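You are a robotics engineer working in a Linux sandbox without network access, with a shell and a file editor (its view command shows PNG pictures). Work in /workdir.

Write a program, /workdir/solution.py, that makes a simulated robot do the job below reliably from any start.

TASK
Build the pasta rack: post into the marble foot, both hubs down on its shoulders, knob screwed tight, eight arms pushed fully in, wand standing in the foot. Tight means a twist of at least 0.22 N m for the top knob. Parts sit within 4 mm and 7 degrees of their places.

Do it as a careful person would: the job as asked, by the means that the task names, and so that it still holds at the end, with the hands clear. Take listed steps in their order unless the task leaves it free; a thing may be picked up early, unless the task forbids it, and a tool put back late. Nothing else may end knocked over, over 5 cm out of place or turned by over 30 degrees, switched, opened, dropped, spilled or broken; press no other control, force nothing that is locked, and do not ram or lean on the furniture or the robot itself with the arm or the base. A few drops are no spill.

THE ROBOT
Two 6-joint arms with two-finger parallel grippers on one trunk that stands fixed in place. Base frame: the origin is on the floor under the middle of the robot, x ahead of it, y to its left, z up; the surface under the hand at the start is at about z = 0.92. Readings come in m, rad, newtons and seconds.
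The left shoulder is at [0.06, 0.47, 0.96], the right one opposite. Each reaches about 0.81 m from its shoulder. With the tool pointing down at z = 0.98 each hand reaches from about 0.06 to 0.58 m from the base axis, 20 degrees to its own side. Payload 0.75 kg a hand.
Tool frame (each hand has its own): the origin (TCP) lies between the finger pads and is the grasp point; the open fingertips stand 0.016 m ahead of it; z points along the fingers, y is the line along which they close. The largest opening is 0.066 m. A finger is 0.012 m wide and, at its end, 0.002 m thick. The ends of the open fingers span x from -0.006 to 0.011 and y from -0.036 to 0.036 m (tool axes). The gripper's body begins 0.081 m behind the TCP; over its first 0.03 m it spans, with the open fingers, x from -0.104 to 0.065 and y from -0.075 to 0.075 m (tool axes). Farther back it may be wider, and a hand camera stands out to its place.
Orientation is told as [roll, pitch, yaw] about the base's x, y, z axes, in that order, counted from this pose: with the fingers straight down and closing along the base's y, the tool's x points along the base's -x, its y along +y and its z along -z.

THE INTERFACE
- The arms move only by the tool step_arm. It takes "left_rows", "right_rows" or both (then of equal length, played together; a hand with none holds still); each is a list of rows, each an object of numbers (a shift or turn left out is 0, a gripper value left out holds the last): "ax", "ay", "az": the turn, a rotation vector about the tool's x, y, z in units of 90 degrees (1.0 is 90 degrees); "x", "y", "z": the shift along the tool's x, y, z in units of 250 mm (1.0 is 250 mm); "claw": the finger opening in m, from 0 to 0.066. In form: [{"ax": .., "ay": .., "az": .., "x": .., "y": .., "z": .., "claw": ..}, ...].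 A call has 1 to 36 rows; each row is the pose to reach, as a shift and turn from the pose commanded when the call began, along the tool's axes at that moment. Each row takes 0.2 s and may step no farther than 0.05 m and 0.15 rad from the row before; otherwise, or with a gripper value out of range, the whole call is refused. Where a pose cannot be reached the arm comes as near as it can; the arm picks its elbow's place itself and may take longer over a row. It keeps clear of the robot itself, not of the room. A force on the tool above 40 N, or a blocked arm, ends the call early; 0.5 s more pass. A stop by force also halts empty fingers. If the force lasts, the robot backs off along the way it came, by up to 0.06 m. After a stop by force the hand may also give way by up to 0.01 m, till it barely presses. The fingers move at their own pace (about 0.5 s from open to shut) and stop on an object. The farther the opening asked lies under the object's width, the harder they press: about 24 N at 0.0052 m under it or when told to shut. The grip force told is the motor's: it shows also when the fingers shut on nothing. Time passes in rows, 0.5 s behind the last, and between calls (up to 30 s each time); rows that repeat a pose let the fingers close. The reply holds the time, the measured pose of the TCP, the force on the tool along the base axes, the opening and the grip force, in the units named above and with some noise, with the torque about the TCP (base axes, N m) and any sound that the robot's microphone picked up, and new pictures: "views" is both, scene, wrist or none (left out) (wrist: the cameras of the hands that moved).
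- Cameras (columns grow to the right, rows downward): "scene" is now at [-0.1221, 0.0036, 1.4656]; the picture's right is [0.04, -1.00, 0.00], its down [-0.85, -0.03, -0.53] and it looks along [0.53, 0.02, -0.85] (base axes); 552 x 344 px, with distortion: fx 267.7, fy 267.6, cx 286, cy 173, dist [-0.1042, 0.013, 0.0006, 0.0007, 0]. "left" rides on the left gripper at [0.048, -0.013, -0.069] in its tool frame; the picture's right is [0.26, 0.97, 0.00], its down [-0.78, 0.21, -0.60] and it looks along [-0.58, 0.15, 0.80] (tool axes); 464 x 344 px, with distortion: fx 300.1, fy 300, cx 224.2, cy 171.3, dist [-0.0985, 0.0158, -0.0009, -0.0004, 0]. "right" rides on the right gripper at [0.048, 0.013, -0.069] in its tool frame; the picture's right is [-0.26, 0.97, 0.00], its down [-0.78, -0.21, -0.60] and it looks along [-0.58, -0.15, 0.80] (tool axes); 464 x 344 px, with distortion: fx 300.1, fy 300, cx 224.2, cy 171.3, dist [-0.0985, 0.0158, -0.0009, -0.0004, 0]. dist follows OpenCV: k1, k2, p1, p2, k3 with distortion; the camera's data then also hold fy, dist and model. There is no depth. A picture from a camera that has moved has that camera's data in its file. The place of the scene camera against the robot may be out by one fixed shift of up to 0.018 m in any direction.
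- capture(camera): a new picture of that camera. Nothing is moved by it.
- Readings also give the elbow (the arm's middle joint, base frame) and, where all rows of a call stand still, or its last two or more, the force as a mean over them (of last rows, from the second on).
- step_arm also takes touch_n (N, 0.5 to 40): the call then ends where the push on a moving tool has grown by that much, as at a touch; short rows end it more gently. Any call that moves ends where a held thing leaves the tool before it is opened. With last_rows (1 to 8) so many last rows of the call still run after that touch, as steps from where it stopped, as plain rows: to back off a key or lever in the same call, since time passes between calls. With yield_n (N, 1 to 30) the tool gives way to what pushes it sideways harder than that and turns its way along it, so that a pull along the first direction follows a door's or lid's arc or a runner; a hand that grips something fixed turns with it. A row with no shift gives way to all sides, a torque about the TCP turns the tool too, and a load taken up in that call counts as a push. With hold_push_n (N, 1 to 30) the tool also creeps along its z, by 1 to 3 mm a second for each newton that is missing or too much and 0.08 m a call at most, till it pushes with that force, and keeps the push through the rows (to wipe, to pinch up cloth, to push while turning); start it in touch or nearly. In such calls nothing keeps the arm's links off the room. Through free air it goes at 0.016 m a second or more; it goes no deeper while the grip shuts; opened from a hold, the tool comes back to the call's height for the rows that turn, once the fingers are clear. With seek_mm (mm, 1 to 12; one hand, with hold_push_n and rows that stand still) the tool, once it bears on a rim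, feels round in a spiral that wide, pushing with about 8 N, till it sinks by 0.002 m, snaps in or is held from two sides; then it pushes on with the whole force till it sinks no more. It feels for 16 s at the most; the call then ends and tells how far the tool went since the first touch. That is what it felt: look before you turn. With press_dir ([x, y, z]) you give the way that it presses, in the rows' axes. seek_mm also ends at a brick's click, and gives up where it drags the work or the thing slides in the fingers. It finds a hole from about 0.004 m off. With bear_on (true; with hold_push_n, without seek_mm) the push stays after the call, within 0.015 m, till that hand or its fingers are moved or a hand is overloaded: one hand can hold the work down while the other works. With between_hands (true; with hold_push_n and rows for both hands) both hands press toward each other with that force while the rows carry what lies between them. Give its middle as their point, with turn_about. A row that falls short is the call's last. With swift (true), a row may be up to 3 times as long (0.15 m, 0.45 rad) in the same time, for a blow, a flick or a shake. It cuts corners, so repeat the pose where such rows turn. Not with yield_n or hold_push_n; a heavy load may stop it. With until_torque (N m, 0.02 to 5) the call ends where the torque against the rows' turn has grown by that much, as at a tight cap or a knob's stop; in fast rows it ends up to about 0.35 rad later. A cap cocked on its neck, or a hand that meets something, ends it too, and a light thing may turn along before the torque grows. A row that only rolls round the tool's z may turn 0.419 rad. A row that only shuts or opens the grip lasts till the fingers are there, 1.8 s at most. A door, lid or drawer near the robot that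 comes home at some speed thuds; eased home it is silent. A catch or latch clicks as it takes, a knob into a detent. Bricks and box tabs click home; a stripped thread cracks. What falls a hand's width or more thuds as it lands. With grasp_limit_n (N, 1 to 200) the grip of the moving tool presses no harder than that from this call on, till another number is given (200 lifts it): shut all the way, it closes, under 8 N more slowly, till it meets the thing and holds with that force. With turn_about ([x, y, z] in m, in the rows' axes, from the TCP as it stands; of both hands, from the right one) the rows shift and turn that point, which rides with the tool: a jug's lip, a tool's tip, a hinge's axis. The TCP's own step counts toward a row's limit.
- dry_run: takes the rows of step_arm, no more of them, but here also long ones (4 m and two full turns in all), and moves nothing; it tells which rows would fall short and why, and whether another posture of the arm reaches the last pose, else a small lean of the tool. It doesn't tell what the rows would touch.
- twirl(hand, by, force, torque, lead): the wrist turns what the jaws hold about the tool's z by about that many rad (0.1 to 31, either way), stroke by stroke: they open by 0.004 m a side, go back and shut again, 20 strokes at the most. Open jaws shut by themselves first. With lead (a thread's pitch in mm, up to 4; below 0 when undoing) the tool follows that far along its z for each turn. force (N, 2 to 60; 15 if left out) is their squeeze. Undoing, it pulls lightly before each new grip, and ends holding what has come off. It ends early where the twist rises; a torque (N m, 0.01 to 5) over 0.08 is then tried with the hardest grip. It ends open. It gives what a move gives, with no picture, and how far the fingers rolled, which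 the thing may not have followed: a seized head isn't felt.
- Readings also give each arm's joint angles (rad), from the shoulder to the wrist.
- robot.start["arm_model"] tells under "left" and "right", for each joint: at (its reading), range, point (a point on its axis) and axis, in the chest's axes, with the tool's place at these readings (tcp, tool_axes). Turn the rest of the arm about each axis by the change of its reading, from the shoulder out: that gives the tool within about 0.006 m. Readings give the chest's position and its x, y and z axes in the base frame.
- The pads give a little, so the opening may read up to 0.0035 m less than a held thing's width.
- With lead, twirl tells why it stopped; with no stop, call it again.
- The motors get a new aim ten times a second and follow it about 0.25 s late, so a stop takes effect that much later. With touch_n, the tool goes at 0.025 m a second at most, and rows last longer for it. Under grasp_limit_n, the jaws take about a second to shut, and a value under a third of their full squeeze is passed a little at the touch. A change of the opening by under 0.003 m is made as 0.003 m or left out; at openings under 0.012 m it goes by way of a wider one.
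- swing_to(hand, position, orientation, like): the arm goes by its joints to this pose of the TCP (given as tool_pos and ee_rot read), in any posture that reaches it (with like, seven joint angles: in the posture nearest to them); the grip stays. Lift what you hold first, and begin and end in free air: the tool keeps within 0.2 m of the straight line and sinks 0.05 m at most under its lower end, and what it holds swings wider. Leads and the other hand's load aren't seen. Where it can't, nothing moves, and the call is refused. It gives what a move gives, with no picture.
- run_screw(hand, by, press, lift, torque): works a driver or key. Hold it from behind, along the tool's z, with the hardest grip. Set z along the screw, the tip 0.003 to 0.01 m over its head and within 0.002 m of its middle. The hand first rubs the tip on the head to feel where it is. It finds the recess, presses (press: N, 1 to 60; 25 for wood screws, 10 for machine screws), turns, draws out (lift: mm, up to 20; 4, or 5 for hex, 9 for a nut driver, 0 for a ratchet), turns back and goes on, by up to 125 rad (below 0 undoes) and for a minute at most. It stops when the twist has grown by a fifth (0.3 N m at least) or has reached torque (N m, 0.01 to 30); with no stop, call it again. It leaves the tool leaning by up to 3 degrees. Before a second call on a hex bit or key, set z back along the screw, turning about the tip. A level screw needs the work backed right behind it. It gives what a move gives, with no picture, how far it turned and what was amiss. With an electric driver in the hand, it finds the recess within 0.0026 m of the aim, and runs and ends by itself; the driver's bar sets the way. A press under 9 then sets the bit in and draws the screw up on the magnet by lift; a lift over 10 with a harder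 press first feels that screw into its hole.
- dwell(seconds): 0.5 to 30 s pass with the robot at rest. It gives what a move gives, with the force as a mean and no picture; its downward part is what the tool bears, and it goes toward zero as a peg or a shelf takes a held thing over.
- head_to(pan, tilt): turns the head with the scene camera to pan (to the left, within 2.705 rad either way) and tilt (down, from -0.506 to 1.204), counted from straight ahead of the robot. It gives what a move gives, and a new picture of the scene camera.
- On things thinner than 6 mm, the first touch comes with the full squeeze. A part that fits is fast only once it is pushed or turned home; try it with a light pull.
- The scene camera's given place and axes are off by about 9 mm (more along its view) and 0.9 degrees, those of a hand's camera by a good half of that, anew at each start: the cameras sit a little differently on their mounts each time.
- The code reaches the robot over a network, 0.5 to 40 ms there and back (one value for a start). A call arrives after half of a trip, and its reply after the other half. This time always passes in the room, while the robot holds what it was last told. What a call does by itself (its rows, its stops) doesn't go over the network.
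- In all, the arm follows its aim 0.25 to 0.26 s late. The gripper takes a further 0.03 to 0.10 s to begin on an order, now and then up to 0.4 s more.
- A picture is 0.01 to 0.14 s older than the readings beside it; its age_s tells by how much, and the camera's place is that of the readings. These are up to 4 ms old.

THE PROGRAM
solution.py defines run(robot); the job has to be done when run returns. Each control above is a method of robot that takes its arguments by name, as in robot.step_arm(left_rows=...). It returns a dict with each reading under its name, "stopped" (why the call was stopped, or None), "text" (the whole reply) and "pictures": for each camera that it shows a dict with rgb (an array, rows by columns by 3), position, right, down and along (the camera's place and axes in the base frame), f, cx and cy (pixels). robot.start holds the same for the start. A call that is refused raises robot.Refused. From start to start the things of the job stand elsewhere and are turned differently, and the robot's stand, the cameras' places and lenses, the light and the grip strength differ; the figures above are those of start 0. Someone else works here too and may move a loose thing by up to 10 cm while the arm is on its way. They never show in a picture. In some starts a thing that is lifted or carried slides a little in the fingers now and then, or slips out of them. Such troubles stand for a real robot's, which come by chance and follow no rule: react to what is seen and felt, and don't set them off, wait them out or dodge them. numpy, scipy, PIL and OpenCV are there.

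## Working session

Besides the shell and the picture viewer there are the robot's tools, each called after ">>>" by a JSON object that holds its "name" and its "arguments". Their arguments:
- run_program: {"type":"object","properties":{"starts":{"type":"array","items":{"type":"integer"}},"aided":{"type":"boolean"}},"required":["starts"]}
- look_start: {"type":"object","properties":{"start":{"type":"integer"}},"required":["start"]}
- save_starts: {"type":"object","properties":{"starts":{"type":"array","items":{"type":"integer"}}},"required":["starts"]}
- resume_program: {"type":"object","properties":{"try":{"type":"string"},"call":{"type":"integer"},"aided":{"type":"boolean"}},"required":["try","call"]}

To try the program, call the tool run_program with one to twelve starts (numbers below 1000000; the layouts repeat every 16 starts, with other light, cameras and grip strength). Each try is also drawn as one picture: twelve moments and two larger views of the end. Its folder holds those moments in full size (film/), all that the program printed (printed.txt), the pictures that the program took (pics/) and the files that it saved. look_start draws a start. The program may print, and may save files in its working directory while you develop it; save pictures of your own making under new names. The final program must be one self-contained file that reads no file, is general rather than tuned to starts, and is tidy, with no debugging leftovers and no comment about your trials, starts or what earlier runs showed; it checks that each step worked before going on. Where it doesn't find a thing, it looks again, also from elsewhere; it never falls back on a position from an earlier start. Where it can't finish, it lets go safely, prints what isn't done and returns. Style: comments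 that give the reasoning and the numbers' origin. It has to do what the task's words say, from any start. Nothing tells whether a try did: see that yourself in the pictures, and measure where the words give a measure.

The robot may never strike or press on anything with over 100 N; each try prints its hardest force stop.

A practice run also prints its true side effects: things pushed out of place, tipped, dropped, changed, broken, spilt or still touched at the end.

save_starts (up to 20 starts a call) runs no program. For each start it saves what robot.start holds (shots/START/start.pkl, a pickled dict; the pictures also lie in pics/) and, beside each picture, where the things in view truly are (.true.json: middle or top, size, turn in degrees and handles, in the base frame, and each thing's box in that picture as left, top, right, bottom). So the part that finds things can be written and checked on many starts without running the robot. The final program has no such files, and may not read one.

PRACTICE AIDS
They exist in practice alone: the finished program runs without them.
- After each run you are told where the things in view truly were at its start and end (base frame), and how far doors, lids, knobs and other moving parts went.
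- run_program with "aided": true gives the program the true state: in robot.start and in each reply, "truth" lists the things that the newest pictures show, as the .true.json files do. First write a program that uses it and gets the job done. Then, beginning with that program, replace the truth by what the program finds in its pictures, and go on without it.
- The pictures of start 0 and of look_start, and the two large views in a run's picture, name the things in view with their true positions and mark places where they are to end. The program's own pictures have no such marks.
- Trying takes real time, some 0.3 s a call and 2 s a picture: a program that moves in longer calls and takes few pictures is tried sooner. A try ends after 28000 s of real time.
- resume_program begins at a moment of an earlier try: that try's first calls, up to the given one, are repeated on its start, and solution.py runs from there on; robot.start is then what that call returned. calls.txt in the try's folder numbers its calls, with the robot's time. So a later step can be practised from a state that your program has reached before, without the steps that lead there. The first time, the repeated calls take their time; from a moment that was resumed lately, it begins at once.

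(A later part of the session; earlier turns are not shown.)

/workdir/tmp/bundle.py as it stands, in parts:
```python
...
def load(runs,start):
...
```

```bash
cd /workdir && cat src/g_parts.py src/h_hands.py
```

```text
# ---------------------------------------------------------------------------------------------
# The parts: how each can be gripped, which of its poses look alike, and where it belongs.
# ---------------------------------------------------------------------------------------------

# Tool poses in the part's frame, what each costs, the part's width there and the opening to come with.
Grips = namedtuple('Grips', 'poses costs width opening')
# A part goes in along its seat's -z. Gates: how far above the seat it has to find a hole.
Seat = namedtuple('Seat', 'parent local gates mouth')
FLIP = turn('x', np.pi)


def spins(count):
    return turn('z', np.arange(count) * 2 * np.pi / count)


def grips(width, opening, choices):
    """Choices: (a point between the pads in mm, how far that is ahead of the TCP, the fingers'
    direction, the line of closing, the cost). Each is taken with the hand either way round."""
    poses = [pose(np.array(point) * MM - ahead * MM * unit(along), axes_along(along, way * np.cross(closing, along)))
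             for point, ahead, along, closing, _ in choices for way in (1, -1)]
    return Grips(np.array(poses), np.repeat([choice[-1] for choice in choices], 2), width * MM, opening * MM)


def slanted(degrees):
    """A direction in the x-z plane that is this far from straight down."""
    return np.array([np.sin(degrees * DEG), 0, -np.cos(degrees * DEG)])


class Part(Thing):
    def __init__(self, belief, name, shape, alike, grips_, middle=0.0):
        super().__init__(belief, name, shape)
        self.alike, self.grips, self.middle = alike, grips_, middle * MM * UP
        self.seat = None

    def centre(self):
        return carry(self.pose(), self.middle)


def make_post(belief):
    # It balances 140 mm above the tenon's end.
    choices = [((-2, 0, z), 4, slanted(a), (0, 1, 0), abs(z - 130) / 150) for z in (105, 130, 155) for a in range(45, 136, 15)]
    return Part(belief, 'post', post_shape(), spins(4), [grips(26, 44, choices)], 164)


def make_hub(belief, name, hole, keep_off):
    """Off the table it can only be taken across its sides. But the post's top is too far away for
    fingers that point down, so it goes on held by its rim, keep_off mm clear of its middle."""
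    sides = [((x, 0, 4), 3, slanted(a), (0, 1, 0), 0) for x in (-14, 0) for a in (0, 15, 30, 45)]
    rims = [(-(keep_off + more) * turn('z', a * DEG)[:3, 0], 16, turn('z', a * DEG)[:3, 0], UP, abs(a) / 300)
            for a, more in ((0, 0), (20, 3), (-20, 3), (45, 6))]
    return Part(belief, name, hub_shape(hole), np.concatenate([spins(4), spins(4) @ FLIP]),
                [grips(HUB, 66, sides), grips(HUB_TOP, 42, rims)])


def make_knob(belief):
    choices = [((0, 0, 27), 4, slanted(a), (0, 1, 0), 0) for a in range(0, 91, 15)]
    return Part(belief, 'knob', knob_shape(), spins(24), [grips(32, 50, choices)], 19)


def make_rod(belief, name):
    choices = [((0, 0, z), 5, slanted(a), (0, 1, 0), 0) for z in (-52, -18, 0, 18, 52) for a in (30, 45, 60, 75, 90)]
    return Part(belief, name, rod_shape(), np.concatenate([spins(16), spins(16) @ FLIP]), [grips(10, 22, choices)])


def make_wand(belief):
    choices = [((0, 0, z), 5, slanted(a), (0, 1, 0), 0) for z in (-10, 8, 26) for a in range(45, 136, 15)]
    return Part(belief, 'wand', wand_shape(), spins(16), [grips(10, 22, choices)])
# ---------------------------------------------------------------------------------------------
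# Handling: going places, watching, picking up, handing over and putting in.
# ---------------------------------------------------------------------------------------------

Choice = namedtuple('Choice', 'score arm grips grip tool q placed', defaults=[None])
HOME = np.array([-0.1, -0.6, 1.75, 0.0, 1.7, 0.0])      # folded over the arm's own side of the table
BACK = pose((0, 0, -0.05))      # from where the fingers go in, and to where they draw back
HAND_OVER_COST = 0.7


class Lost(Stuck):
    def __init__(self, thing):
        super().__init__(f'the {thing.name} is not where it was')
        self.thing = thing


class Hands:
    def __init__(self, robot):
        self.robot, self.random, self.belief = robot, np.random.default_rng(0), Belief()
        self.arms = [Arm(self.belief, 'left'), Arm(self.belief, 'right')]
        self.motion = Motion(robot, self.arms)
        self.things = []
        self.eyes = Eyes(robot, self.belief, self.arms, self.things, self.random)

    def other(self, arm):
        return self.arms[arm is self.arms[0]]

    def held(self, arm):
        return [thing for thing in self.things if thing.parent is arm]

    def lay(self, thing, T, knocks):
        """Note that a thing lies at T, where it can only shift and turn level."""
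        level = pose(rotation=T[:3, :3].T)
        play = spread((1, 1, 0.02), (0.02, 0.02, 0.04 / max(thing.shape.halves.max(), 0.02)))
        thing.put(None, T, np.hypot(play * knocks, spread(0.15, 0.1)), play, level)

    # ----- going places -----

    def space(self, arm, width=None, loads=None, touched=(), without=(), alone=False):
        """What is in an arm's way; alone: as if the other arm had made room."""
        mate = self.other(arm)
        obstacles = [boxes_of(shape, np.eye(4)) for shape in (WORKTOP, ROOM)]
        if not any(thing.pose()[0, 3] > 0.5 and thing.parent is None for thing in touched):
            obstacles.append(boxes_of(BACK_ROW, np.eye(4)))
        obstacles += [boxes_of(thing.shape, thing.pose()) for thing in self.things
                      if thing.known and thing not in (*touched, *without) and thing.parent not in (arm, alone and mate)]
        obstacles.append(boxes_of(PLINTH, mate.shoulder) if alone else arm_boxes(mate, mate.q, mate.width))
        if loads is None:
            loads = [(thing.shape, thing.local()) for thing in self.held(arm)]
        return Space(arm, obstacles, arm.width if width is None else width, loads,
                     [boxes_of(thing.shape, thing.pose()) for thing in touched])

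    def make_room(self, arm, postures, width=None, loads=None):
        """Send the other arm home if it is near any of these postures."""
        near, free = (self.space(arm, width, loads, alone=alone) for alone in (False, True))
        mate = self.other(arm)
        near.obstacles = arm_boxes(mate, mate.q, mate.width)
        if (near.gaps(postures) < np.clip(free.gaps(postures), 0.025, 0.03)).any():
            self.go(mate, HOME, shoo=False)

    def go(self, arm, q, width=None, shoo=True):
        """Go to a posture by a free way; the fingers take their new width on it."""
        if arm.aim is None:
            self.motion.sync(arm)
        widest = max(arm.width, width or 0)
        for margin in (0.022, 0.012):
            way = self.space(arm, widest).route(arm.q, q, margin, self.random)
            if way:
                arm.claw = width or arm.claw
                return self.motion.travel(arm, way)
            if shoo:
                self.go(self.other(arm), HOME, shoo=False)
        raise Stuck(f'no free way for the {arm.name} arm')

    def rate(self, arm, stations):
        """Score tool poses. Each station is (its n tool poses, the space there); the arm has to go
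        through all in one posture. Gives the indices that work, their first postures and scores."""
        q = arm.solve(stations[0][0]).reshape(-1, 6)
        index = np.arange(len(q)) // 2
        first, ease = q, arm.ease(q)
        passed = []
        for tools, _ in stations:
            keep = ease > 0.02
            index, first, passed = index[keep], first[keep], [p[keep] for p in passed]
            q = arm.solve_near(tools[index], q[keep])
            ease, passed = np.minimum(ease[keep], arm.ease(q)), passed + [q]
        gap = np.where(ease > 0.02, FAR, -1.0)
        for q, (_, space) in zip(passed, stations):
            if (gap > 0).any():
                gap[gap > 0] = np.minimum(gap[gap > 0], space.gaps(q[gap > 0], fine=3))
        keep = gap > 3 * MM
        score = np.sqrt(np.minimum(gap[keep] / 0.02, 1)) * 1.5 + np.sqrt(np.minimum(ease[keep] / 0.35, 1)) * 1.5
        return index[keep], first[keep], score - 0.15 * abs(first[keep] - arm.q) @ SWEEP

    def choices(self, arm, part, grips_, tools, stations):
        """The best choice for each grip, of tool poses (likenesses x grips)."""
        tools = tools.reshape(-1, 4, 4)
        index, q, score = self.rate(arm, stations(tools))
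        grip = index % len(grips_.poses)
        best = {}
        for k in np.argsort(score):
            best[grip[k]] = Choice(score[k] - grips_.costs[grip[k]], arm, grips_, grip[k], tools[index[k]], q[k])
        return best

    def pick_choices(self, arm, part, grips_):
        tools = part.pose() @ part.alike[:, None] @ grips_.poses
        # The pads have to come level at what lies on something, or they would tilt it.
        tools[abs(tools[..., 2, 1]) > 0.1, :3, 3] = np.nan
        space = self.space(arm, grips_.opening, (), touched=[part], alone=True)
        return self.choices(arm, part, grips_, tools, lambda T: [
            (T @ BACK, space), (T @ pose((0, 0, -0.02)), space), (T, space), (shifted(T, 0.06 * UP), space)])

    def seat_choices(self, arm, part, seat, grips_):
        goal = seat.parent.pose() @ seat.local
        out = goal[:3, 2] * (seat.gates[0] + 0.02)
        space = self.space(arm, grips_.opening, (), without=[part], alone=True)
        choices = self.choices(arm, part, grips_, goal @ part.alike[:, None] @ grips_.poses, lambda T: [
            (shifted(T, out), space), (shifted(T, out / 2), space), (T, space), (T @ BACK, space)])

        def worth(choice):
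            # The nearer the grip is to the end that goes in, the less a small turn in the fingers
            # matters; and it helps if the hand's own camera has that end within 28 degrees of its axis.
            mouth = carry(inverse(choice.tool) @ goal, seat.mouth)
            return choice.score - 6 * norm(mouth) + 0.6 * (unit(carry(inverse(arm.lens()), mouth))[2] > np.cos(28 * DEG))
        return {k: choice._replace(score=worth(choice)) for k, choice in choices.items()}

    # ----- watching -----

    def watch(self, arm, thing, other, point, enough, most=3, knocks=(0, 3)):
        """Look with a free hand from the most telling sides, till the thing's place against the
        other is known well enough at this point. Gives the things that were seen."""
        things, seen = [t for t in (thing, other) if isinstance(t, Thing)], set()
        for count in range(most):
            rows = self.eyes.doubt_between(thing, other, point)
            if len(seen) == len(things) and np.sqrt(np.trace(rows @ self.belief.cov @ rows.T)) < enough:
                break
            if arm.claw < WIDE_OPEN and self.space(arm, WIDE_OPEN).gaps(arm.q)[0] > 3 * MM:
                self.motion.fingers(arm, WIDE_OPEN, 1)
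            camera, postures = self.eyes.camera(arm), self.viewpoints(arm, point)
            if count:
                postures = postures[abs(postures - arm.q) @ SWEEP > 0.12]
            if not len(postures):
                break
            left = [self.eyes.doubt_after(camera, arm, q, things, rows) for q in postures]
            costs = np.log(np.maximum(left, 0.7 * enough)) + 0.25 * abs(postures - arm.q) @ SWEEP
            self.go(arm, postures[costs.argmin()], WIDE_OPEN, shoo=False)
            seen.update(self.eyes.look(arm, things, knocks))
        return seen

    def viewpoints(self, arm, point, distances=(0.14, 0.26), count=100):
        """Free postures whose camera has the point in the clear part of its picture."""
        n = 3000
        out = unit(self.random.normal(size=(n, 3)) + 0.5 * UP)
        cameras = pose(point + self.random.uniform(*distances, (n, 1)) * out, axes_along(-out, self.random.normal(size=(n, 3))))
        q = arm.solve(cameras @ turn('x', -self.random.uniform(0.05, 0.3, n)) @ inverse(arm.lens())).reshape(-1, 6)
        q = q[arm.ease(q) > 0]
        q = q[np.argsort(abs(q - arm.q) @ SWEEP * self.random.uniform(0, 1, len(q)))][:8 * count]
        return q[self.space(arm, WIDE_OPEN).gaps(q) > 0.018][:count] if len(q) else q

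    # ----- gripping -----

    def grasp(self, arm, part, choice):
        """Shut the fingers. The pads centre and square the part; the rest of its pose stays."""
        self.motion.fingers(arm, 0.0, 5)
        if abs(arm.width + 1.5 * MM - choice.grips.width) > 3 * MM:
            self.motion.fingers(arm, choice.grips.opening)
            raise Stuck(f'the fingers shut to {arm.width / MM:.0f} mm, not on the {part.name}')
        arm.held_width, arm.opening = arm.width, choice.grips.opening
        nominal = inverse(choice.tool) @ choice.placed
        slip = twist_between(np.eye(4), inverse(arm.pose()) @ part.pose() @ inverse(nominal)) * [1, 0, 1, 0, 1, 0]
        local = twisted(np.eye(4), slip) @ nominal
        part.put(arm, local, spread((0.7, 0.2, 0.7), (0.5, 1.2, 0.5)), spread((1, 0.1, 1), (0.25, 2, 0.25)), inverse(local))

    def close_in(self, arm, part, choice):
        """From its stand-off, bring the open fingers round a part, as that is seen on the way."""
        grip = inverse(choice.placed) @ choice.tool
        snug = choice.grips.opening - choice.grips.width < 4 * MM
        for attempt in range(4):
            # Just short of where the fingertips come level with the part.
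            short = pose((0, 0, -self.clearance(arm, part, grip, choice.grips)))
            self.motion.glide(arm, part.pose() @ grip @ short)
            if snug or attempt:
                self.sighted(arm, part)
            self.motion.settle(arm, part.pose() @ grip @ short, 0.4 * MM if snug else 1.2 * MM, tries=7)
            self.motion.glide(arm, part.pose() @ grip, 0.005, hold=1, learn=0)
            if self.motion.miss(arm, part.pose() @ grip) < 3.5 * MM:
                self.motion.settle(arm, part.pose() @ grip, 1.2 * MM, tries=2)
                return self.grasp(arm, part, choice._replace(placed=part.pose(), tool=part.pose() @ grip))
            self.motion.glide(arm, part.pose() @ grip @ short @ pose((0, 0, -0.005)), learn=0)
            part.loosen(2)
        raise Stuck(f'the fingers do not get round the {part.name}')

    def clearance(self, arm, part, grip, grips_):
        backs = np.arange(0.01, 0.05, 0.002)
        fingers = hand_boxes(arm, grip @ pose(-backs[:, None] * UP), grips_.width - 4 * MM)[1]
        return backs[min((gaps_between(fingers, boxes_of(part.shape, np.eye(4))) < 2 * MM).sum(), len(backs) - 1)]

    def sighted(self, arm, part):
        if not self.eyes.look(arm, [part], (0, 3, 9)):
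            raise Lost(part)

    def pick(self, part, choice):
        arm, grip = choice.arm, inverse(part.pose()) @ choice.tool
        self.make_room(arm, np.array([choice.q, arm.solve_near(choice.tool, choice.q)]), WIDE_OPEN)
        self.go(arm, choice.q, WIDE_OPEN if self.space(arm, WIDE_OPEN).gaps(choice.q)[0] > 0.008 else choice.grips.opening)
        self.sighted(arm, part)
        arm.claw = choice.grips.opening
        self.close_in(arm, part, choice._replace(placed=part.pose(), tool=part.pose() @ grip))
        self.motion.glide(arm, shifted(arm.pose(), 0.06 * UP))
        self.check_held(arm, part)

    def check_held(self, arm, part):
        if arm.width < arm.held_width - 3 * MM:
            part.parent, part.anchor = None, part.pose()
            raise Lost(part)

    def offers(self, part, local, holding, wishes):
        """The ways in which the other hand gets past the one that holds the part at local with one
        of these grips: (the wish, the taker's pose in the giver's frame, its merit)."""
        arm, offers = self.arms[0], []
        giver = joined([boxes for T, width in ((np.eye(4), holding.width), (np.eye(4), holding.opening), (BACK, holding.opening))
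                        for boxes in hand_boxes(arm, T, width)])
        for wish in wishes:
            tools = local @ part.alike @ wish.grips.poses[wish.grip]
            gap = np.min([gaps_between(joined(hand_boxes(arm, T, wish.grips.opening)), giver) for T in (tools, tools @ BACK)], 0)
            offers += [(wish, T, wish.score + np.sqrt(min(g / 0.012, 1)) - 1) for T, g in zip(tools, gap) if g > 3 * MM]
        return offers

    def meeting(self, part, wishes):
        """Postures for both arms in which the other takes the part with one of the wished grips."""
        giver, taker, local = part.parent, wishes[0].arm, part.local()
        offers = self.offers(part, local, self.actual_grip(part), wishes)
        if not offers:
            return None
        n = 40000
        merit, relative = np.array([o[2] for o in offers]), np.array([o[1] for o in offers])
        odds = np.exp(3 * (merit - merit.max()))
        which = self.random.choice(len(offers), n, p=odds / odds.sum())
        # Over the table, so that what slips there doesn't fall off it.
        gives = pose(self.random.uniform((0.28, -0.25, 1.0), (0.45, 0.25, 1.2), (n, 3)), Rotation.random(n, self.random).as_matrix())
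        takes = gives @ relative[which]
        keep = (gives[:, 1, 2] * giver.side > 0) & (takes[:, 1, 2] * taker.side > 0)
        gives, takes, which = gives[keep], takes[keep], which[keep]
        keep = (giver.ease(giver.solve(gives)).max(1) > 0.15) & (taker.ease(taker.solve(takes)).max(1) > 0.15)
        gives, takes, which = gives[keep][:500], takes[keep][:500], which[keep][:500]
        giving, taking = self.space(giver, alone=True), self.space(taker, WIDE_OPEN, (), alone=True)
        first = self.rate(giver, [(gives, giving), (gives @ BACK, giving)])
        second = self.rate(taker, [(takes @ BACK, taking), (takes, taking)])
        i, j = np.nonzero(first[0][:, None] == second[0])
        scores = first[2][i] + second[2][j] + merit[which[first[0][i]]]
        for k in np.argsort(-scores)[:30]:
            index, q_give, q_take = first[0][i[k]], first[1][i[k]], second[1][j[k]]
            q_at = taker.solve_near(takes[index], q_take)
            frames = taker.frames(np.array([q_take, q_at]))
            links_ = joined([boxes_of(UPPER_ARM, frames[1]), boxes_of(FOREARM, frames[2])])
            if gaps_between(links_, arm_boxes(giver, q_give, giver.width)).min() > 0.03:
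                return q_give, offers[which[index]][0]._replace(tool=takes[index], q=q_take, placed=gives[index] @ local)
        return None

    def hand_over(self, part, q_give, choice):
        giver, taker = part.parent, choice.arm
        grip = inverse(choice.placed) @ choice.tool
        self.make_room(giver, q_give)
        self.go(giver, q_give)
        self.check_held(giver, part)
        part.loosen(1)
        self.eyes.look(giver, [part], (0, 3, 9))
        self.go(taker, self.posture(taker, part.pose() @ grip @ BACK, choice.q), choice.grips.opening, shoo=False)
        self.sighted(taker, part)
        self.close_in(taker, part, choice._replace(placed=part.pose(), tool=part.pose() @ grip))
        self.let_go(giver)
        self.check_held(taker, part)

    def posture(self, arm, tool, like):
        q = arm.solve_near(tool, like)
        if np.isnan(q).any():
            raise Stuck(f'out of the {arm.name} arm\'s reach')
        return q

    def let_go(self, arm):
        self.motion.fingers(arm, arm.opening)
        self.motion.glide(arm, arm.pose() @ BACK, 0.008)

    def actual_grip(self, part):
        arm = part.parent
        return Grips(inverse(part.local())[None], np.zeros(1), arm.width, arm.opening)

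    def best_pick(self, part, picks, places):
        """The pick that does best together with what follows it: none, one or two hand-overs."""
        def alone(pick):
            return pick.score + max([c.score - (0 if c.grips is pick.grips and c.grip == pick.grip else 3 * HAND_OVER_COST)
                                     for c in places[pick.arm]], default=-9)
        best = max(picks, key=alone)
        worth = alone(best)
        for pick in sorted(picks, key=lambda c: -c.score)[:12]:
            wishes = [c for c in places[self.other(pick.arm)][:12] if pick.score + c.score - HAND_OVER_COST > worth]
            for _, _, merit in self.offers(part, inverse(pick.grips.poses[pick.grip]), pick.grips, wishes):
                if pick.score + merit - HAND_OVER_COST > worth:
                    best, worth = pick, pick.score + merit - HAND_OVER_COST
        return best

    def fetch(self, part, seat):
        """Get the part into a hand that can put it in its seat. Gives the choice for that."""
        places = {arm: sorted((c for g in part.grips for c in self.seat_choices(arm, part, seat, g).values()),
                              key=lambda c: -c.score) for arm in self.arms}
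        if not any(places.values()):
            raise Stuck(f'neither hand reaches the seat of the {part.name}')
        if part.parent not in self.arms:
            picks = [c for arm in self.arms for g in part.grips for c in self.pick_choices(arm, part, g).values()]
            if not picks:
                raise Stuck(f'neither hand can take the {part.name}')
            self.pick(part, self.best_pick(part, picks, places))
        for swaps in range(3):
            arm, taker = part.parent, self.other(part.parent)
            own = self.seat_choices(arm, part, seat, self.actual_grip(part)).get(0)
            wishes = places[taker][:20]
            if own and (swaps or not wishes or own.score > wishes[0].score - HAND_OVER_COST - 0.3):
                return own
            # With no seat in the other's reach, it only holds the part for a new grip of the first.
            wishes = wishes or [Choice(0, taker, g, k, None, None) for g in part.grips for k in range(len(g.poses))]
            found = self.meeting(part, wishes)
            if found:
                self.hand_over(part, *found)
            elif own:
                return own
        raise Stuck(f'no grip to put the {part.name} in with')
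```

```bash
cd /workdir && cat src/i_fitting.py src/j_screwing.py tmp/dev.py; ls tmp; cat tmp/mock.py tmp/m1.py
```

```text
# ---------------------------------------------------------------------------------------------
# Putting a held part in its seat.
# ---------------------------------------------------------------------------------------------

class Fitting:
    def __init__(self, hands, part, seat, choice):
        self.hands, self.motion, self.part, self.seat, self.choice = hands, hands.motion, part, seat, choice
        self.arm, self.eye = choice.arm, hands.other(choice.arm)
        self.like = inverse(self.base()) @ choice.tool @ part.local()      # which way round it goes in

    def base(self):
        return self.seat.parent.pose() @ self.seat.local

    def tool(self, height):
        """The tool's pose with the part this far out of its seat."""
        return self.base() @ pose(height * UP) @ self.like @ inverse(self.part.local())

    def error(self):
        """The part's pose against its seat, as a twist about the end that goes in first."""
        mouth = pose(self.seat.mouth)
        return twist_between(self.base() @ mouth, self.part.pose() @ inverse(self.like) @ mouth)

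    def height(self):
        return self.error()[2]

    def tip(self):
        return carry(self.part.local() @ inverse(self.like), self.seat.mouth)

    def watch(self, enough, most=3):
        point = carry(self.base(), self.seat.mouth + self.height() * UP)
        return self.hands.watch(self.eye, self.part, self.seat.parent, point, enough, most)

    def stage(self):
        hands, arm = self.hands, self.arm
        hands.make_room(arm, np.array([self.choice.q, hands.posture(arm, self.choice.tool, self.choice.q)]))
        hands.go(arm, self.choice.q)
        hands.check_held(arm, self.part)
        self.part.loosen(1)

    def line_up(self, height, within):
        for _ in range(8):
            error = self.error()
            if norm(error[:2]) < within and norm(error[3:]) < 0.8 * DEG and abs(error[2] - height) < 1.5 * MM:
                return
            self.motion.glide(self.arm, self.tool(height), hold=1)

    def advance(self, height, step=0.003):
        """Aim at this height. Gives how far the part stays behind."""
        self.motion.glide(self.arm, self.tool(height), step, hold=1, learn=0)
        return self.height() - height
# ---------------------------------------------------------------------------------------------
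# Screwing the knob on. No hand reaches over the post's top, so it is turned from the side, in
# strokes: the hand swings round the post, opens and swings back.
# ---------------------------------------------------------------------------------------------

class Screwing:
    STEP = 4 * DEG

    def __init__(self, hands, knob, seat):
        self.hands, self.motion, self.knob, self.seat = hands, hands.motion, knob, seat

    def arc(self, arm, grip, heights):
        """The longest clockwise swing with this grip: the angles and the postures along it."""
        angles = -np.arange(0, 2 * np.pi, self.STEP)
        space = self.hands.space(arm, self.knob.grips[0].opening, (), without=[self.knob], alone=True)
        tools = self.seat.parent.pose() @ self.seat.local @ turn('z', angles) @ grip
        q = np.array([arm.solve(shifted(tools, h * UP)) for h in heights])
        fine = (arm.ease(q) > 0.08).all(0)
        fine[fine] = space.gaps(q[0][fine], fine=3) > 0.012
        best = []
        for wrist, first in zip(*np.nonzero((fine & ~np.roll(fine, 1, 0)).T)):
            run = [first]
            while fine[(run[-1] + 1) % len(angles), wrist] and abs(q[0, (run[-1] + 1) % len(angles), wrist] - q[0, run[-1], wrist]).max() < 0.25:
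                run.append((run[-1] + 1) % len(angles))
            if len(run) > len(best):
                best = [(angles[first] - k * self.STEP, q[0, i, wrist]) for k, i in enumerate(run)]
        return best
import pickle, json, time, os, sys
np.set_printoptions(suppress=True, linewidth=190, precision=2)
CAL0 = {'left': ([0.5,-0.26,-0.02,-1.85,-3.1,-5.98], [-10.6,-2.65,0.1,0.53,0.31,0], [-1.9,0.4,-4.1,0.25,-0.7,-0.27]),
        'right': ([-1.57,0.02,0.21,4.73,-0.16,3.17], [0.6,-3.0,-1.1,0.32,-0.09,0], [0.8,0.5,0.4,0,0,0.09])}
U6 = np.array([MM]*3+[DEG]*3)
def known_cal(arm):
    o,b,m = CAL0[arm.name]; B = arm.belief
    B.fade(arm.offsets,0,np.eye(6)*(0.1*DEG)**2); B.fade(arm.base,0,np.diag(spread(0.5,0.05)**2)); B.fade(arm.mount,0,np.diag(spread(0.3,0.05)**2))
    B.mean[arm.offsets]=np.array(o)*DEG; B.mean[arm.base]=np.array(b)*U6; B.mean[arm.mount]=np.array(m)*U6
def true_pose(t):
    c=np.array(t['centre']); y=t['yaw']*DEG; n=t['name']
    if n=='rack post': return pose([c[0],c[1],0.933])@turn('z',y)@turn('y',np.pi/2)@pose((0,0,-0.164))
    if n=='rack arm': return pose([c[0],c[1],0.9405])@turn('z',y)@turn('y',np.pi/2)
    if n=='red wand': return pose([c[0],c[1],0.9405])@turn('z',y+np.pi/2)@turn('y',np.pi/2)
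    if n=='notched rest': return pose([c[0],c[1],0.92])@turn('z',y+np.pi/2)
    if 'hub' in n: return pose([c[0],c[1],0.935])@turn('z',y)
    return pose([c[0],c[1],0.92])@turn('z',y)
class Spy:
    """Counts calls and logs replies."""
    def __init__(s,robot,n=0): s.r=robot; s.start=robot.start; s.Refused=robot.Refused; s.n=n; s.log=[]
    def __getattr__(s,k):
        if k in('r','log','n'): raise AttributeError(k)
        f=getattr(s.r,k)
        def g(**kw):
            r=f(**kw); s.n+=1; s.log.append((k,kw,r)); return r
        return g
def draw(E,view,things,sc=2,crop=None):
    im=cv2.resize(view.raw[...,::-1],None,fx=sc,fy=sc,interpolation=cv2.INTER_CUBIC)
    view.pose, view.solids = E.viewpoint(view.eye)[0], E.solids(view.eye)
    for th in things:
        if not th.known: continue
        _,uv,n,_=view.marks(th.shape,inverse(view.pose)@th.pose(),view.screens(th),th not in getattr(view.eye,'fingers',()))
        if not len(uv): continue
        off,g=view.edges(uv,n,2)
        for p,a,o,s in zip(uv,n,off,g):
            t=np.array([-a[1],a[0]]); A,B=[np.round((((p+e*t*1.0)+.5)*sc-.5)*16).astype(int) for e in(-1,1)]
            cv2.line(im,tuple(map(int,A)),tuple(map(int,B)),(0,255,0) if abs(o)<.7 and s>4 else (255,0,255),1,cv2.LINE_AA,4)
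    return im
def tile(ims,out,cols):
    h=max(i.shape[0] for i in ims); w=max(i.shape[1] for i in ims); ims=[np.pad(i,((0,h-i.shape[0]),(0,w-i.shape[1]),(0,0))) for i in ims]
    ims+=[ims[0]*0]*(-len(ims)%cols); cv2.imwrite(out,np.vstack([np.hstack(ims[i:i+cols]) for i in range(0,len(ims),cols)]))
def shapes():
    return {'marble foot':foot_shape(),'rack post':post_shape(),'pale hub':hub_shape(21),'dark hub':hub_shape(14.2),'rack arm':rod_shape(),'red wand':wand_shape(),'top knob':knob_shape(),'notched rest':rest_shape()}
def truth_things(start=0):
    return json.load(open(f'/workdir/shots/{start}/pics/000_scene.true.json'))['things']
class W: pass
def world(H, things, knocks=1):
    """Parts from the truth."""
    B=H.belief; w=W()
    w.foot=Part(B,'foot',foot_shape(),spins(1),[]); w.rest=Thing(B,'rest',rest_shape()); w.post=make_post(B)
    w.pale=make_hub(B,'pale hub',21,17); w.dark=make_hub(B,'dark hub',14.2,14); w.knob=make_knob(B); w.wand=make_wand(B)
    w.rods=[make_rod(B,f'rod{k}') for k in range(8)]
    m={'marble foot':[w.foot],'rack post':[w.post],'pale hub':[w.pale],'dark hub':[w.dark],'rack arm':list(w.rods),'red wand':[w.wand],'top knob':[w.knob],'notched rest':[w.rest]}
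    for t in things:
        if m.get(t['name']):
            th=m[t['name']].pop(0); H.things.append(th); H.lay(th,true_pose(t),knocks*(2 if t['name']=='red wand' else 1))
    return w
def seats(w):
    s=W()
    s.post=Seat(w.foot,pose(7*MM*UP),[28*MM],np.zeros(3))
    s.pale=Seat(w.post,pose(235*MM*UP),[108*MM,94*MM,65*MM],-15*MM*UP)
    s.dark=Seat(w.post,pose(300*MM*UP)@turn('z',45*DEG),[43*MM,29*MM],-15*MM*UP)
    s.knob=Seat(w.post,pose(315*MM*UP),[13*MM],np.zeros(3))
    s.wand=Seat(w.foot,pose(np.array(WAND_HOLE+(35-25+WAND/2,))*MM),[25*MM],-WAND/2*MM*UP)
    s.rod=lambda hub,k:Seat(hub,turn('z',k*np.pi/2)@pose(((32+70-20)*MM,0,0))@turn('y',np.pi/2),[20*MM],-70*MM*UP)
    return s
def save_state(H,tag):
    objs=H.arms+H.things; ix=lambda p: None if p is None else objs.index(p)
    st=dict(mean=H.belief.mean,cov=H.belief.cov,n=H.robot.n,things=[(t.name,ix(t.parent),t.anchor,t.play,{k:v for k,v in t.__dict__.items() if k in('done','state')}) for t in H.things],head=(H.eyes.head.anchor,H.eyes.head.play),
      arms=[{k:getattr(a,k) for k in('aim','claw','opening','held_width')} for a in H.arms],edges=[H.motion.edges[a] for a in H.arms],ways=[H.motion.ways[a] for a in H.arms],lenses=H.eyes.lenses)
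    pickle.dump(st,open(f'state_{tag}.pkl','wb')); print(f'[state {tag} at call {H.robot.n}, t={H.motion.reply["clock"]:.0f}]')
def load_state(H,path):
    st=pickle.load(open(path,'rb')); objs=H.arms+H.things
    H.belief.mean,H.belief.cov=st['mean'],st['cov']; H.robot.n=st['n']; H.eyes.lenses=st['lenses']
    for t,(n,p,a,pl,more) in zip(H.things,st['things']):
        assert t.name==n; t.parent,t.anchor,t.play=(None if p is None else objs[p]),a,pl; t.__dict__.update(more)
    H.eyes.head.anchor,H.eyes.head.play=st['head']
    for a,d,e,w in zip(H.arms,st['arms'],st['edges'],st['ways']): a.__dict__.update(d); H.motion.edges[a]=e; H.motion.ways[a]=w
def record_looks(H,sc=2):
    """Draws every look with the fitted edges."""
    E=H.eyes; ol=E.look
    def look(eye,wanted=(),*a,**k):
        r=ol(eye,wanted,*a,**k); im=draw(E,E.view,list(H.things)+list(getattr(eye,'fingers',())),sc)
        cv2.putText(im,f"{H.robot.n} {eye.name} {[t.name for t in r]}/{len(wanted)}",(4,18),0,.6,(0,255,255),2); cv2.imwrite(f'look_{H.robot.n:04d}.jpg',im); return r
    E.look=look
def mmdeg(t): return np.round(t/U6,1)
def setup(robot,state=None,start=0):
    R=Spy(robot); H=Hands(R); w=world(H,truth_things(start)); s=seats(w); record_looks(H)
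    if state: load_state(H,state)
    else:
        for a in H.arms: known_cal(a); H.motion.sync(a)
    return R,H,w,s
NAMES={'foot':'marble foot','post':'rack post','knob':'top knob','wand':'red wand','pale hub':'pale hub','dark hub':'dark hub'}
def truth_now(H,cam='scene'):
    r=H.robot.capture(camera=cam); t=r['truth']; return t['things'] if isinstance(t,dict) else t
def fetch_aided(H,part,seat):
    for k in range(3):
        try: return H.fetch(part,seat)
        except Lost as e:
            print(e); H.go(H.arms[0],HOME)
            t=[t for t in truth_now(H) if t['name']==NAMES.get(part.name)][0]; print(t['centre'],t['yaw']); H.lay(part,true_pose(t),1)
__pycache__
a.py
a_math.py
all0.png
all1.png
b1.pkl
b2.py
bundle.py
dev.py
em.py
em2.py
em3.py
fing.py
geo.py
kin.py
kp.py
lib.py
m1.py
m2.py
mock.py
plot.py
s1.png
s2.png
sheet.py
v1.py
v2.py
v3.py
vis0.py
x1.py
x2.py
x3.py
x4.py
"""Kinematic mock: perfect robot, perfect eyes. Checks the planner."""
import sys; sys.path.insert(0,'/workdir/tmp')
exec(open('/workdir/tmp/lib.py').read()); exec(open('/workdir/tmp/dev.py').read())
class MockRobot:
    def __init__(s,start): s.start=pickle.load(open(f'/workdir/shots/{start}/start.pkl','rb'))
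def mock(start,seed=0):
    H=Hands(MockRobot(start)); M=H.motion; H.rows=0
    rnd=np.random.default_rng(seed+start)
    for a in H.arms:
        known_cal(a); H.belief.mean[a.offsets]=rnd.normal(size=6)*np.array([1,.5,.5,3,3,3.5])*DEG
    def setw(a,wd):
        a.width=wd
        for f,way in zip(a.fingers,(1,-1)): f.anchor=pose((0,way*wd/2,0))
    def follow(arm,path,hold=0,**kw):
        arm.q=np.array(path[-1]); arm.aim=arm.q; H.rows+=len(path)+hold+2.5
        if arm.claw>0: setw(arm,arm.claw)
    M.follow=follow
    def fingers(arm,width,rows=3,**kw):
        arm.claw=width; H.rows+=5
        if width>0: setw(arm,width)
    M.fingers=fingers
    og=H.grasp
    def grasp(arm,part,choice):
        setw(arm,choice.grips.width-1.5*MM); og(arm,part,choice)
    H.grasp=grasp
    H.eyes.look=lambda eye,wanted=(),knocks=0: list(wanted)
    return H
exec(open('/workdir/tmp/mock.py').read())
import traceback
def put(H,part,seat,watch=False):
    t=time.time(); n=[0]; oh=H.hand_over
    def ho(*a): n[0]+=1; oh(*a)
    H.hand_over=ho
    try:
        c=H.fetch(part,seat); F=Fitting(H,part,seat,c); F.stage()
        F.line_up(seat.gates[0]+4*MM,0.3*MM)
        if watch: F.watch(0.3*MM,1)
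        F.advance(0); part.put(seat.parent,seat.local,spread(0.3,0.3),spread(0.3,0.3)); H.let_go(c.arm)
        print(f'{part.name}:{c.arm.name[0]}{n[0]} {c.score:.1f} {time.time()-t:.0f}s',end=' | ',flush=True)
    except Stuck as e:
        print(f'{part.name}: FAIL {e}',end=' | '); part.put(seat.parent,seat.local,spread(0.3,0.3),spread(0.3,0.3))
        for a in H.arms: a.q=HOME.copy(); a.aim=a.q; H.motion.fingers(a,WIDE_OPEN)
    H.hand_over=oh
for st in map(int,sys.argv[1:]):
    H=mock(st); w=world(H,truth_things(st)); s=seats(w)
    print('\n',st,'foot',w.foot.pose()[:2,3],round(heading(w.foot.pose()[:3,0])/DEG))
    put(H,w.post,s.post,1); put(H,w.pale,s.pale,1); put(H,w.dark,s.dark); put(H,w.knob,s.knob)
    holes=[s.rod(h,k) for h in(w.pale,w.dark) for k in range(4)]
    holes.sort(key=lambda z:-(z.parent.pose()@z.local)[0,3])
    for rod,z in zip(w.rods[::-1],holes):
        print(round(heading((z.parent.pose()@z.local)[:3,2])/DEG),z.parent.name[0],end=' '); put(H,rod,z)
    put(H,w.wand,s.wand); print('time',H.rows*0.2)
```

```bash
cd /workdir && cat tmp/x1.py tmp/x2.py tmp/x3.py tmp/x4.py; ls runs; cat tmp/sheet.py; ls runs/019_start17 runs/019_start17/pics | head -50
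```

```text
def run(robot):
    R=Spy(robot); B=Belief(); arms=[Arm(B,'left'),Arm(B,'right')]; M=Motion(R,arms); rnd=np.random.default_rng(0)
    for a in arms: known_cal(a); M.sync(a)
    truth=json.load(open('/workdir/shots/0/pics/000_scene.true.json'))['things']
    sh={'marble foot':foot_shape(),'rack post':post_shape(),'pale hub':hub_shape(21),'dark hub':hub_shape(14.2),'rack arm':rod_shape(),'red wand':wand_shape(),'top knob':knob_shape(),'notched rest':rest_shape()}
    things=[(t['name'],sh[t['name']],true_pose(t)) for t in truth if t['name'] in sh]; P={n:T for n,s,T in things}
    def space(a):
        o=arms[1-arms.index(a)]
        return Space(a,[boxes_of(s,np.eye(4)) for s in(WORKTOP,ROOM,BACK_ROW)]+[boxes_of(s,T) for n,s,T in things]+[arm_boxes(o,o.q,o.width)],a.width)
    LAG=[]; PIC=[]
    of=M.follow
    def follow(arm,path,**kw):
        q0=arm.q.copy(); of(arm,path,**kw); LAG.append((arm.name,q0,np.array(path),arm.aim.copy(),arm.q.copy(),M.ways[arm].copy()))
    M.follow=follow
    def go(a,q,**kw):
        t=time.time(); w=space(a).route(a.q,q,0.02,rnd)
        if w is None: print('no way'); return False
        t=time.time()-t; M.travel(a,w,**kw); print(a.name,len(w),round(t,2),'miss',np.round(M.miss(a,a.pose(q))*1e3,1),np.round((a.q-q)*1e3),end=' ')
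        return True
    def look(a,target,dist,el,az=None):
        n=400; azs=rnd.uniform(-np.pi,np.pi,n) if az is None else az+rnd.normal(size=n)*0.15; els=(el+rnd.normal(size=n)*4)*DEG
        d=np.c_[np.cos(els)*np.cos(azs),np.cos(els)*np.sin(azs),np.sin(els)]
        C=pose(target+dist*d,axes_along(-d,rnd.normal(size=(n,3))))@turn('x',-0.15)
        q=a.solve(C@inverse(a.lens())).reshape(-1,6); q=q[a.ease(q)>0.05]; q=q[space(a).gaps(q)>0.015]
        if not len(q): print('no view'); return
        q=q[(abs(q-a.q)@SWEEP).argmin()]
        if not go(a,q): return
        T=a.pose(q); e=[]
        for i in range(4): M.glide(a,T,hold=1,views='wrist' if i==3 else 'none'); e.append(M.miss(a,T)*1e3)
        print(np.array(e)); PIC.append((a.name,M.reply))
    L,Rr=arms
    k=P['top knob'][:3,3]+[0,0,0.02]
    for dist,el,az in((0.14,70,None),(0.14,45,None),(0.14,30,2.5),(0.16,25,1.5),(0.14,55,0.3),(0.2,35,3.3)): look(L,k,dist,el,az)
    for dist,el,az in((0.14,70,None),(0.14,45,2.5)): look(L,carry(P['rack post'],(0,0,0.31)),dist,el,az)
    for n in('pale hub','dark hub'): look(L,P[n][:3,3],0.15,40)
    go(L,np.array([0.3,-0.4,1.6,0.3,1.6,0.2])); print()
    for z,dist,el in((0.07,0.14,80),(0.07,0.14,45),(-0.07,0.14,80),(-0.07,0.14,45),(0,0.2,50)): look(Rr,carry(P['red wand'],(0,0,z)),dist,el)
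    for z,dist,el in((0.07,0.135,85),(0.07,0.14,45),(-0.07,0.135,85),(-0.07,0.14,45)): look(Rr,carry(P['rack arm'],(0,0.13,z)),dist,el)
    look(Rr,carry(P['marble foot'],(0.052,-0.052,0.035)),0.15,75); look(Rr,carry(P['marble foot'],(0,0,0.035)),0.15,80)
    # stiffness: press with shut fingers on the foot's top
    a=Rr; p=carry(P['marble foot'],(0,-0.045,0.035)); T=pose(p,axes_along(unit([0.35,0.45,-0.8]),[-0.6,-0.8,0]))@pose((0,0,-0.016))
    q=a.solve(shifted(T,[0,0,0.03])); q=q[a.ease(q).argmax()]; go(a,q); M.fingers(a,0); M.settle(a,shifted(T,[0,0,0.012])); print()
    for dz in np.arange(8,-30,-3):
        M.follow(a,[a.solve_near(shifted(T,[0,0,dz*MM]),a.q)],hold=2,learn=0); print(dz,(a.pose()[:3,3]-T[:3,3])*1e3,a.force,np.round((a.q-a.aim)*1e3))
        if a.force[2]>30: break
    M.glide(a,shifted(T,[0,0,0.05]))
    pickle.dump((LAG,PIC),open('log.pkl','wb')); print(R.n,M.reply['clock'])
def run(robot):
    R=Spy(robot); B=Belief(); arms=[Arm(B,'left'),Arm(B,'right')]; M=Motion(R,arms)
    a=arms[1]; known_cal(a); M.sync(a)
    q0=np.array([0.8,0.2,1.3,0.8,0.9,1.0]); M.travel(a,[a.q,q0]); a0=a.aim.copy(); L=[]
    def sw(aim):
        T=M.told_pose(a,aim); angles = Rotation.from_matrix(T[:3, :3] @ FINGERS_DOWN).as_euler('xyz')
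        M.take(R.swing_to(hand=a.name, position=T[:3, 3].tolist(), orientation=angles.tolist(), like=np.insert(aim, 2, 0.0).tolist())); a.aim=aim
        L.append((a.aim-a0,a.q-a0,np.array(M.reply['right_joint angles'])[MOVING]-a0,M.reply['clock']))
    t=time.time()
    for j in range(6):
        amp=(0.008,0.03,0.016,0.012,0.012,0.012)[j]
        for u in np.r_[np.arange(1,7),np.arange(5,-7,-1),np.arange(-5,1)]/6: sw(a0+np.eye(6)[j]*amp*u)
    print(time.time()-t,R.n)
    for k in range(12):
        d=np.array([0,0.03,0.016,0,0,0])*(k%2*2-1)
        for n in(1,1): sw(a0+d)
    print(M.reply['text'][-600:])
    pickle.dump(L,open('log.pkl','wb'))
def run(robot):
    R,H,w,s=setup(robot,'/workdir/runs/016_start0/state_r1.pkl')
    M=H.motion
    part=w.rods[4]; holes=[s.rod(w.pale,k) for k in range(4)]
    seat=min(holes,key=lambda z:(z.parent.pose()@z.local)[0,3])
    arm=part.parent
    tools=(seat.parent.pose()@seat.local)@part.alike@inverse(part.local())
    tool=tools[norm(twist_between(arm.pose(),tools)[:,3:]).argmin()]
    F=Fitting(H,part,seat,Choice(0,arm,None,0,tool,arm.q))
    h=21.5
    for k in range(40):
        M.glide(arm,F.tool(h*MM),hold=1,learn=0.3); e=F.error()
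        if norm(e[:2])<0.9*MM: h-=2.5
        if h<0: break
    print(mmdeg(F.error()))
    b=F.eye; G=grips(26,44,[((0,0,z),4,slanted(a),(0,1,0),0) for z in(190,170) for a in (75,90,105)])
    tools=(w.post.pose()@spins(4)[:,None]@G.poses).reshape(-1,4,4); axis=F.base()[:3,2]
    tools=tools[abs(tools[:,:3,1]@axis)>0.9]; sp=H.space(b,0.044,(),touched=[w.post])
    i,q,sc=H.rate(b,[(tools@BACK,sp),(tools,sp)]); k=sc.argmax(); H.go(b,q[k],0.044,shoo=False); T=tools[i[k]]; M.glide(b,T); M.settle(b,T); M.fingers(b,0,4); print(b.width)
    def dist():
        t=truth_now(H); r=[x for x in t if x['name']=='rack arm' and x['centre'][2]>1.1]; p=[x for x in t if x['name']=='pale hub']
        return (r[0]['centre'],p[0]['centre'],round(norm(np.subtract(r[0]['centre'],p[0]['centre']))*1e3,1)) if r and p else None
    R.head_to(pan=0.0,tilt=0.72)
    for d in (0,6,12,18,24,30,36):
        M.glide(b,shifted(T,axis*d*MM*0.8),learn=0,hold=1); t1=M.reply['text']; M.glide(arm,F.tool(-d*MM),learn=0,hold=2); t2=M.reply['text']
        print(d,mmdeg(F.error())[:3],round((b.pose()[:3,3]-T[:3,3])@axis*1e3,1),round(arm.force@axis,1),round(b.force@axis,1),dist(),[k for k in M.reply if 'sound' in k or 'hear' in k])
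    print(t2)
    M.glide(b,T,learn=0); M.glide(arm,F.tool(0),learn=0); M.glide(arm,F.tool(8*MM),learn=0,hold=2); print('pull',mmdeg(F.error())[:3],round(arm.force@axis,1),dist())
def run(robot):
    R=Spy(robot); H=Hands(R); M=H.motion; out=[]
    for a in H.arms: M.sync(a); H.go(a,HOME)
    r=R.head_to(pan=0.0,tilt=0.72); M.take(r); out.append(('scene',r))
    t=r['truth']; t=t['things'] if isinstance(t,dict) else t
    w=world(H,t); rnd=H.random
    for a,targets in zip(H.arms,([w.foot,w.foot,w.pale,w.foot,w.knob],[w.foot,w.foot,w.rest,w.foot,w.rest])):
        past=[a.q]
        for k,th in enumerate(targets):
            p=th.pose()[:3,3]+0.02*UP; q=H.viewpoints(a,p,(0.26,0.32),200)
            q=q[a.frames(q)[-1][:,2,3]>1.06]; q=q[H.space(a).gaps(q)>0.035]
            d=np.min([abs(q-x)@SWEEP for x in past],0)
            H.go(a,q[d.argmin() if k==0 else np.argsort(d)[int(0.7*len(d))]],shoo=False); past.append(a.q)
            rep=dict(M.reply); rep['pictures']=R.capture(camera=a.name)['pictures']; out.append((a.name,rep))
        H.go(a,HOME,shoo=False)
    pickle.dump((robot.start,out),open('survey.pkl','wb'))
002_start1
003_start0
004_start0
005_start0
006_start0
007_start0
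008_start0
009_start0
010_start0
011_start0
012_start0
013_start0
014_start0
015_start0
016_start0
017_start0
018_start0
019_start17
019_start18
019_start19
019_start20
019_start21
019_start22
019_start23
019_start24
import sys,cv2,numpy as np
def sheet(files,out,cols=3,scale=1.0):
    ims=[]
    for f in files:
        im=cv2.imread(f)
        im=cv2.resize(im,(int(464*scale),int(344*scale)),interpolation=cv2.INTER_CUBIC) if im.shape[1]!=552 else cv2.resize(im,(int(464*scale),int(344*scale)),interpolation=cv2.INTER_AREA)
        cv2.putText(im,f.split('/')[-1],(3,14),0,0.45,(0,255,255),1)
        ims.append(im)
    while len(ims)%cols: ims.append(np.zeros_like(ims[0]))
    cv2.imwrite(out,np.vstack([np.hstack(ims[i:i+cols]) for i in range(0,len(ims),cols)]))
if __name__=='__main__':
    sheet(sys.argv[4:],sys.argv[1],int(sys.argv[2]),float(sys.argv[3]))
runs/019_start17:
calls.txt
film
film.png
pics
printed.txt
solution.py
survey.pkl

runs/019_start17/pics:
000_left.json
000_left.png
000_right.json
000_right.png
000_scene.json
000_scene.png
006_scene.json
006_scene.png
008_left.json
008_left.png
011_left.json
011_left.png
014_left.json
014_left.png
018_left.json
018_left.png
021_left.json
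021_left.png
025_right.json
025_right.png
028_right.json
028_right.png
031_right.json
031_right.png
035_right.json
035_right.png
039_right.json
039_right.png
```

```bash
cd /workdir && cat > tmp/o1.py <<'E'
import pickle,numpy as np,cv2
ims=[]
for s in range(17,25):
    st,views=pickle.load(open(f'/workdir/runs/019_start{s}/survey.pkl','rb'))
    cam,r=views[0]
    ims.append(r['pictures'][cam]['rgb'][...,::-1])
    if s==17: print(cam,[k for k in r],r['pictures'][cam].keys(), r['truth'] if not isinstance(r['truth'],dict) else r['truth'].keys())
cv2.imwrite('tmp/s1.png',np.vstack([np.hstack(ims[i:i+2]) for i in range(0,8,2)]))
E
python3 tmp/o1.py | cut -c1-3000
```

```text
scene ['stopped', 'text', 'clock', 'left_tool_pos', 'left_ee_rot', 'left_wrist_force', 'left_moment', 'left_gripper_width', 'left_finger_force', 'left_joint angles', 'left_elbow', 'right_tool_pos', 'right_ee_rot', 'right_wrist_force', 'right_moment', 'right_gripper_width', 'right_finger_force', 'right_joint angles', 'right_elbow', 'chest position', 'chest axes', 'head pan, tilt', 'truth', 'pictures'] dict_keys(['position', 'right', 'down', 'along', 'f', 'cx', 'cy', 'fy', 'dist', 'model', 'age_s', 'rgb']) [{'name': 'marble foot', 'centre': [0.426, -0.01, 0.937], 'size': [0.15, 0.15, 0.035], 'yaw': 66.0, 'tilt': 0, 'foot_top_z': [0.92, 0.955]}, {'name': 'rack post', 'centre': [0.329, 0.286, 0.933], 'size': [0.026, 0.026, 0.328], 'yaw': 88.0, 'tilt': 90, 'foot_top_z': [0.92, 0.946]}, {'name': 'pale hub', 'centre': [0.415, 0.229, 0.935], 'size': [0.064, 0.064, 0.03], 'yaw': 22.0, 'tilt': 0, 'foot_top_z': [0.92, 0.95]}, {'name': 'dark hub', 'centre': [0.429, 0.347, 0.935], 'size': [0.064, 0.064, 0.03], 'yaw': 53.0, 'tilt': 0, 'foot_top_z': [0.92, 0.95]}, {'name': 'rack arm', 'centre': [0.386, -0.184, 0.941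], 'size': [0.14, 0.011, 0.011], 'yaw': -2.0, 'tilt': 14, 'foot_top_z': [0.935, 0.948]}, {'name': 'rack arm', 'centre': [0.384, -0.217, 0.941], 'size': [0.14, 0.011, 0.011], 'yaw': -2.0, 'tilt': 14, 'foot_top_z': [0.935, 0.948]}, {'name': 'rack arm', 'centre': [0.383, -0.25, 0.941], 'size': [0.14, 0.011, 0.011], 'yaw': -2.0, 'tilt': 14, 'foot_top_z': [0.935, 0.948]}, {'name': 'rack arm', 'centre': [0.382, -0.283, 0.941], 'size': [0.14, 0.011, 0.011], 'yaw': -2.0, 'tilt': 14, 'foot_top_z': [0.935, 0.948]}, {'name': 'rack arm', 'centre': [0.381, -0.316, 0.941], 'size': [0.14, 0.011, 0.011], 'yaw': -2.0, 'tilt': 14, 'foot_top_z': [0.935, 0.948]}, {'name': 'rack arm', 'centre': [0.379, -0.349, 0.941], 'size': [0.14, 0.011, 0.011], 'yaw': -2.0, 'tilt': 14, 'foot_top_z': [0.935, 0.948]}, {'name': 'rack arm', 'centre': [0.378, -0.382, 0.941], 'size': [0.14, 0.011, 0.011], 'yaw': -2.0, 'tilt': 14, 'foot_top_z': [0.935, 0.948]}, {'name': 'rack arm', 'centre': [0.377, -0.415, 0.941], 'size': [0.14, 0.011, 0.011], 'yaw': -2.0, 'tilt': 14, 'foot_top_z': [0.935, 0.948]}, {'name': 'red wand', 'centre': [0.368, -0.447, 0.941], 'size': [0.014, 0.014, 0.165], 'yaw': -92.0, 'tilt': 90, 'foot_top_z': [0.932, 0.949]}, {'name': 'top knob', 'centre': [0.487, 0.132, 0.939], 'size': [0.034, 0.034, 0.038], 'yaw': -75.0, 'tilt': 0, 'foot_top_z': [0.92, 0.958]}, {'name': 'notched rest', 'centre': [0.381, -0.317, 0.93], 'size': [0.31, 0.1, 0.021], 'yaw': -92.0, 'tilt': 0, 'foot_top_z': [0.92, 0.941]}, {'name': 'tumbler', 'centre': [0.58, -0.46, 0.968], 'size': [0.068, 0.068, 0.095], 'yaw': 176.0, 'tilt': 0, 'foot_top_z': [0.92, 1.015]}]
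```

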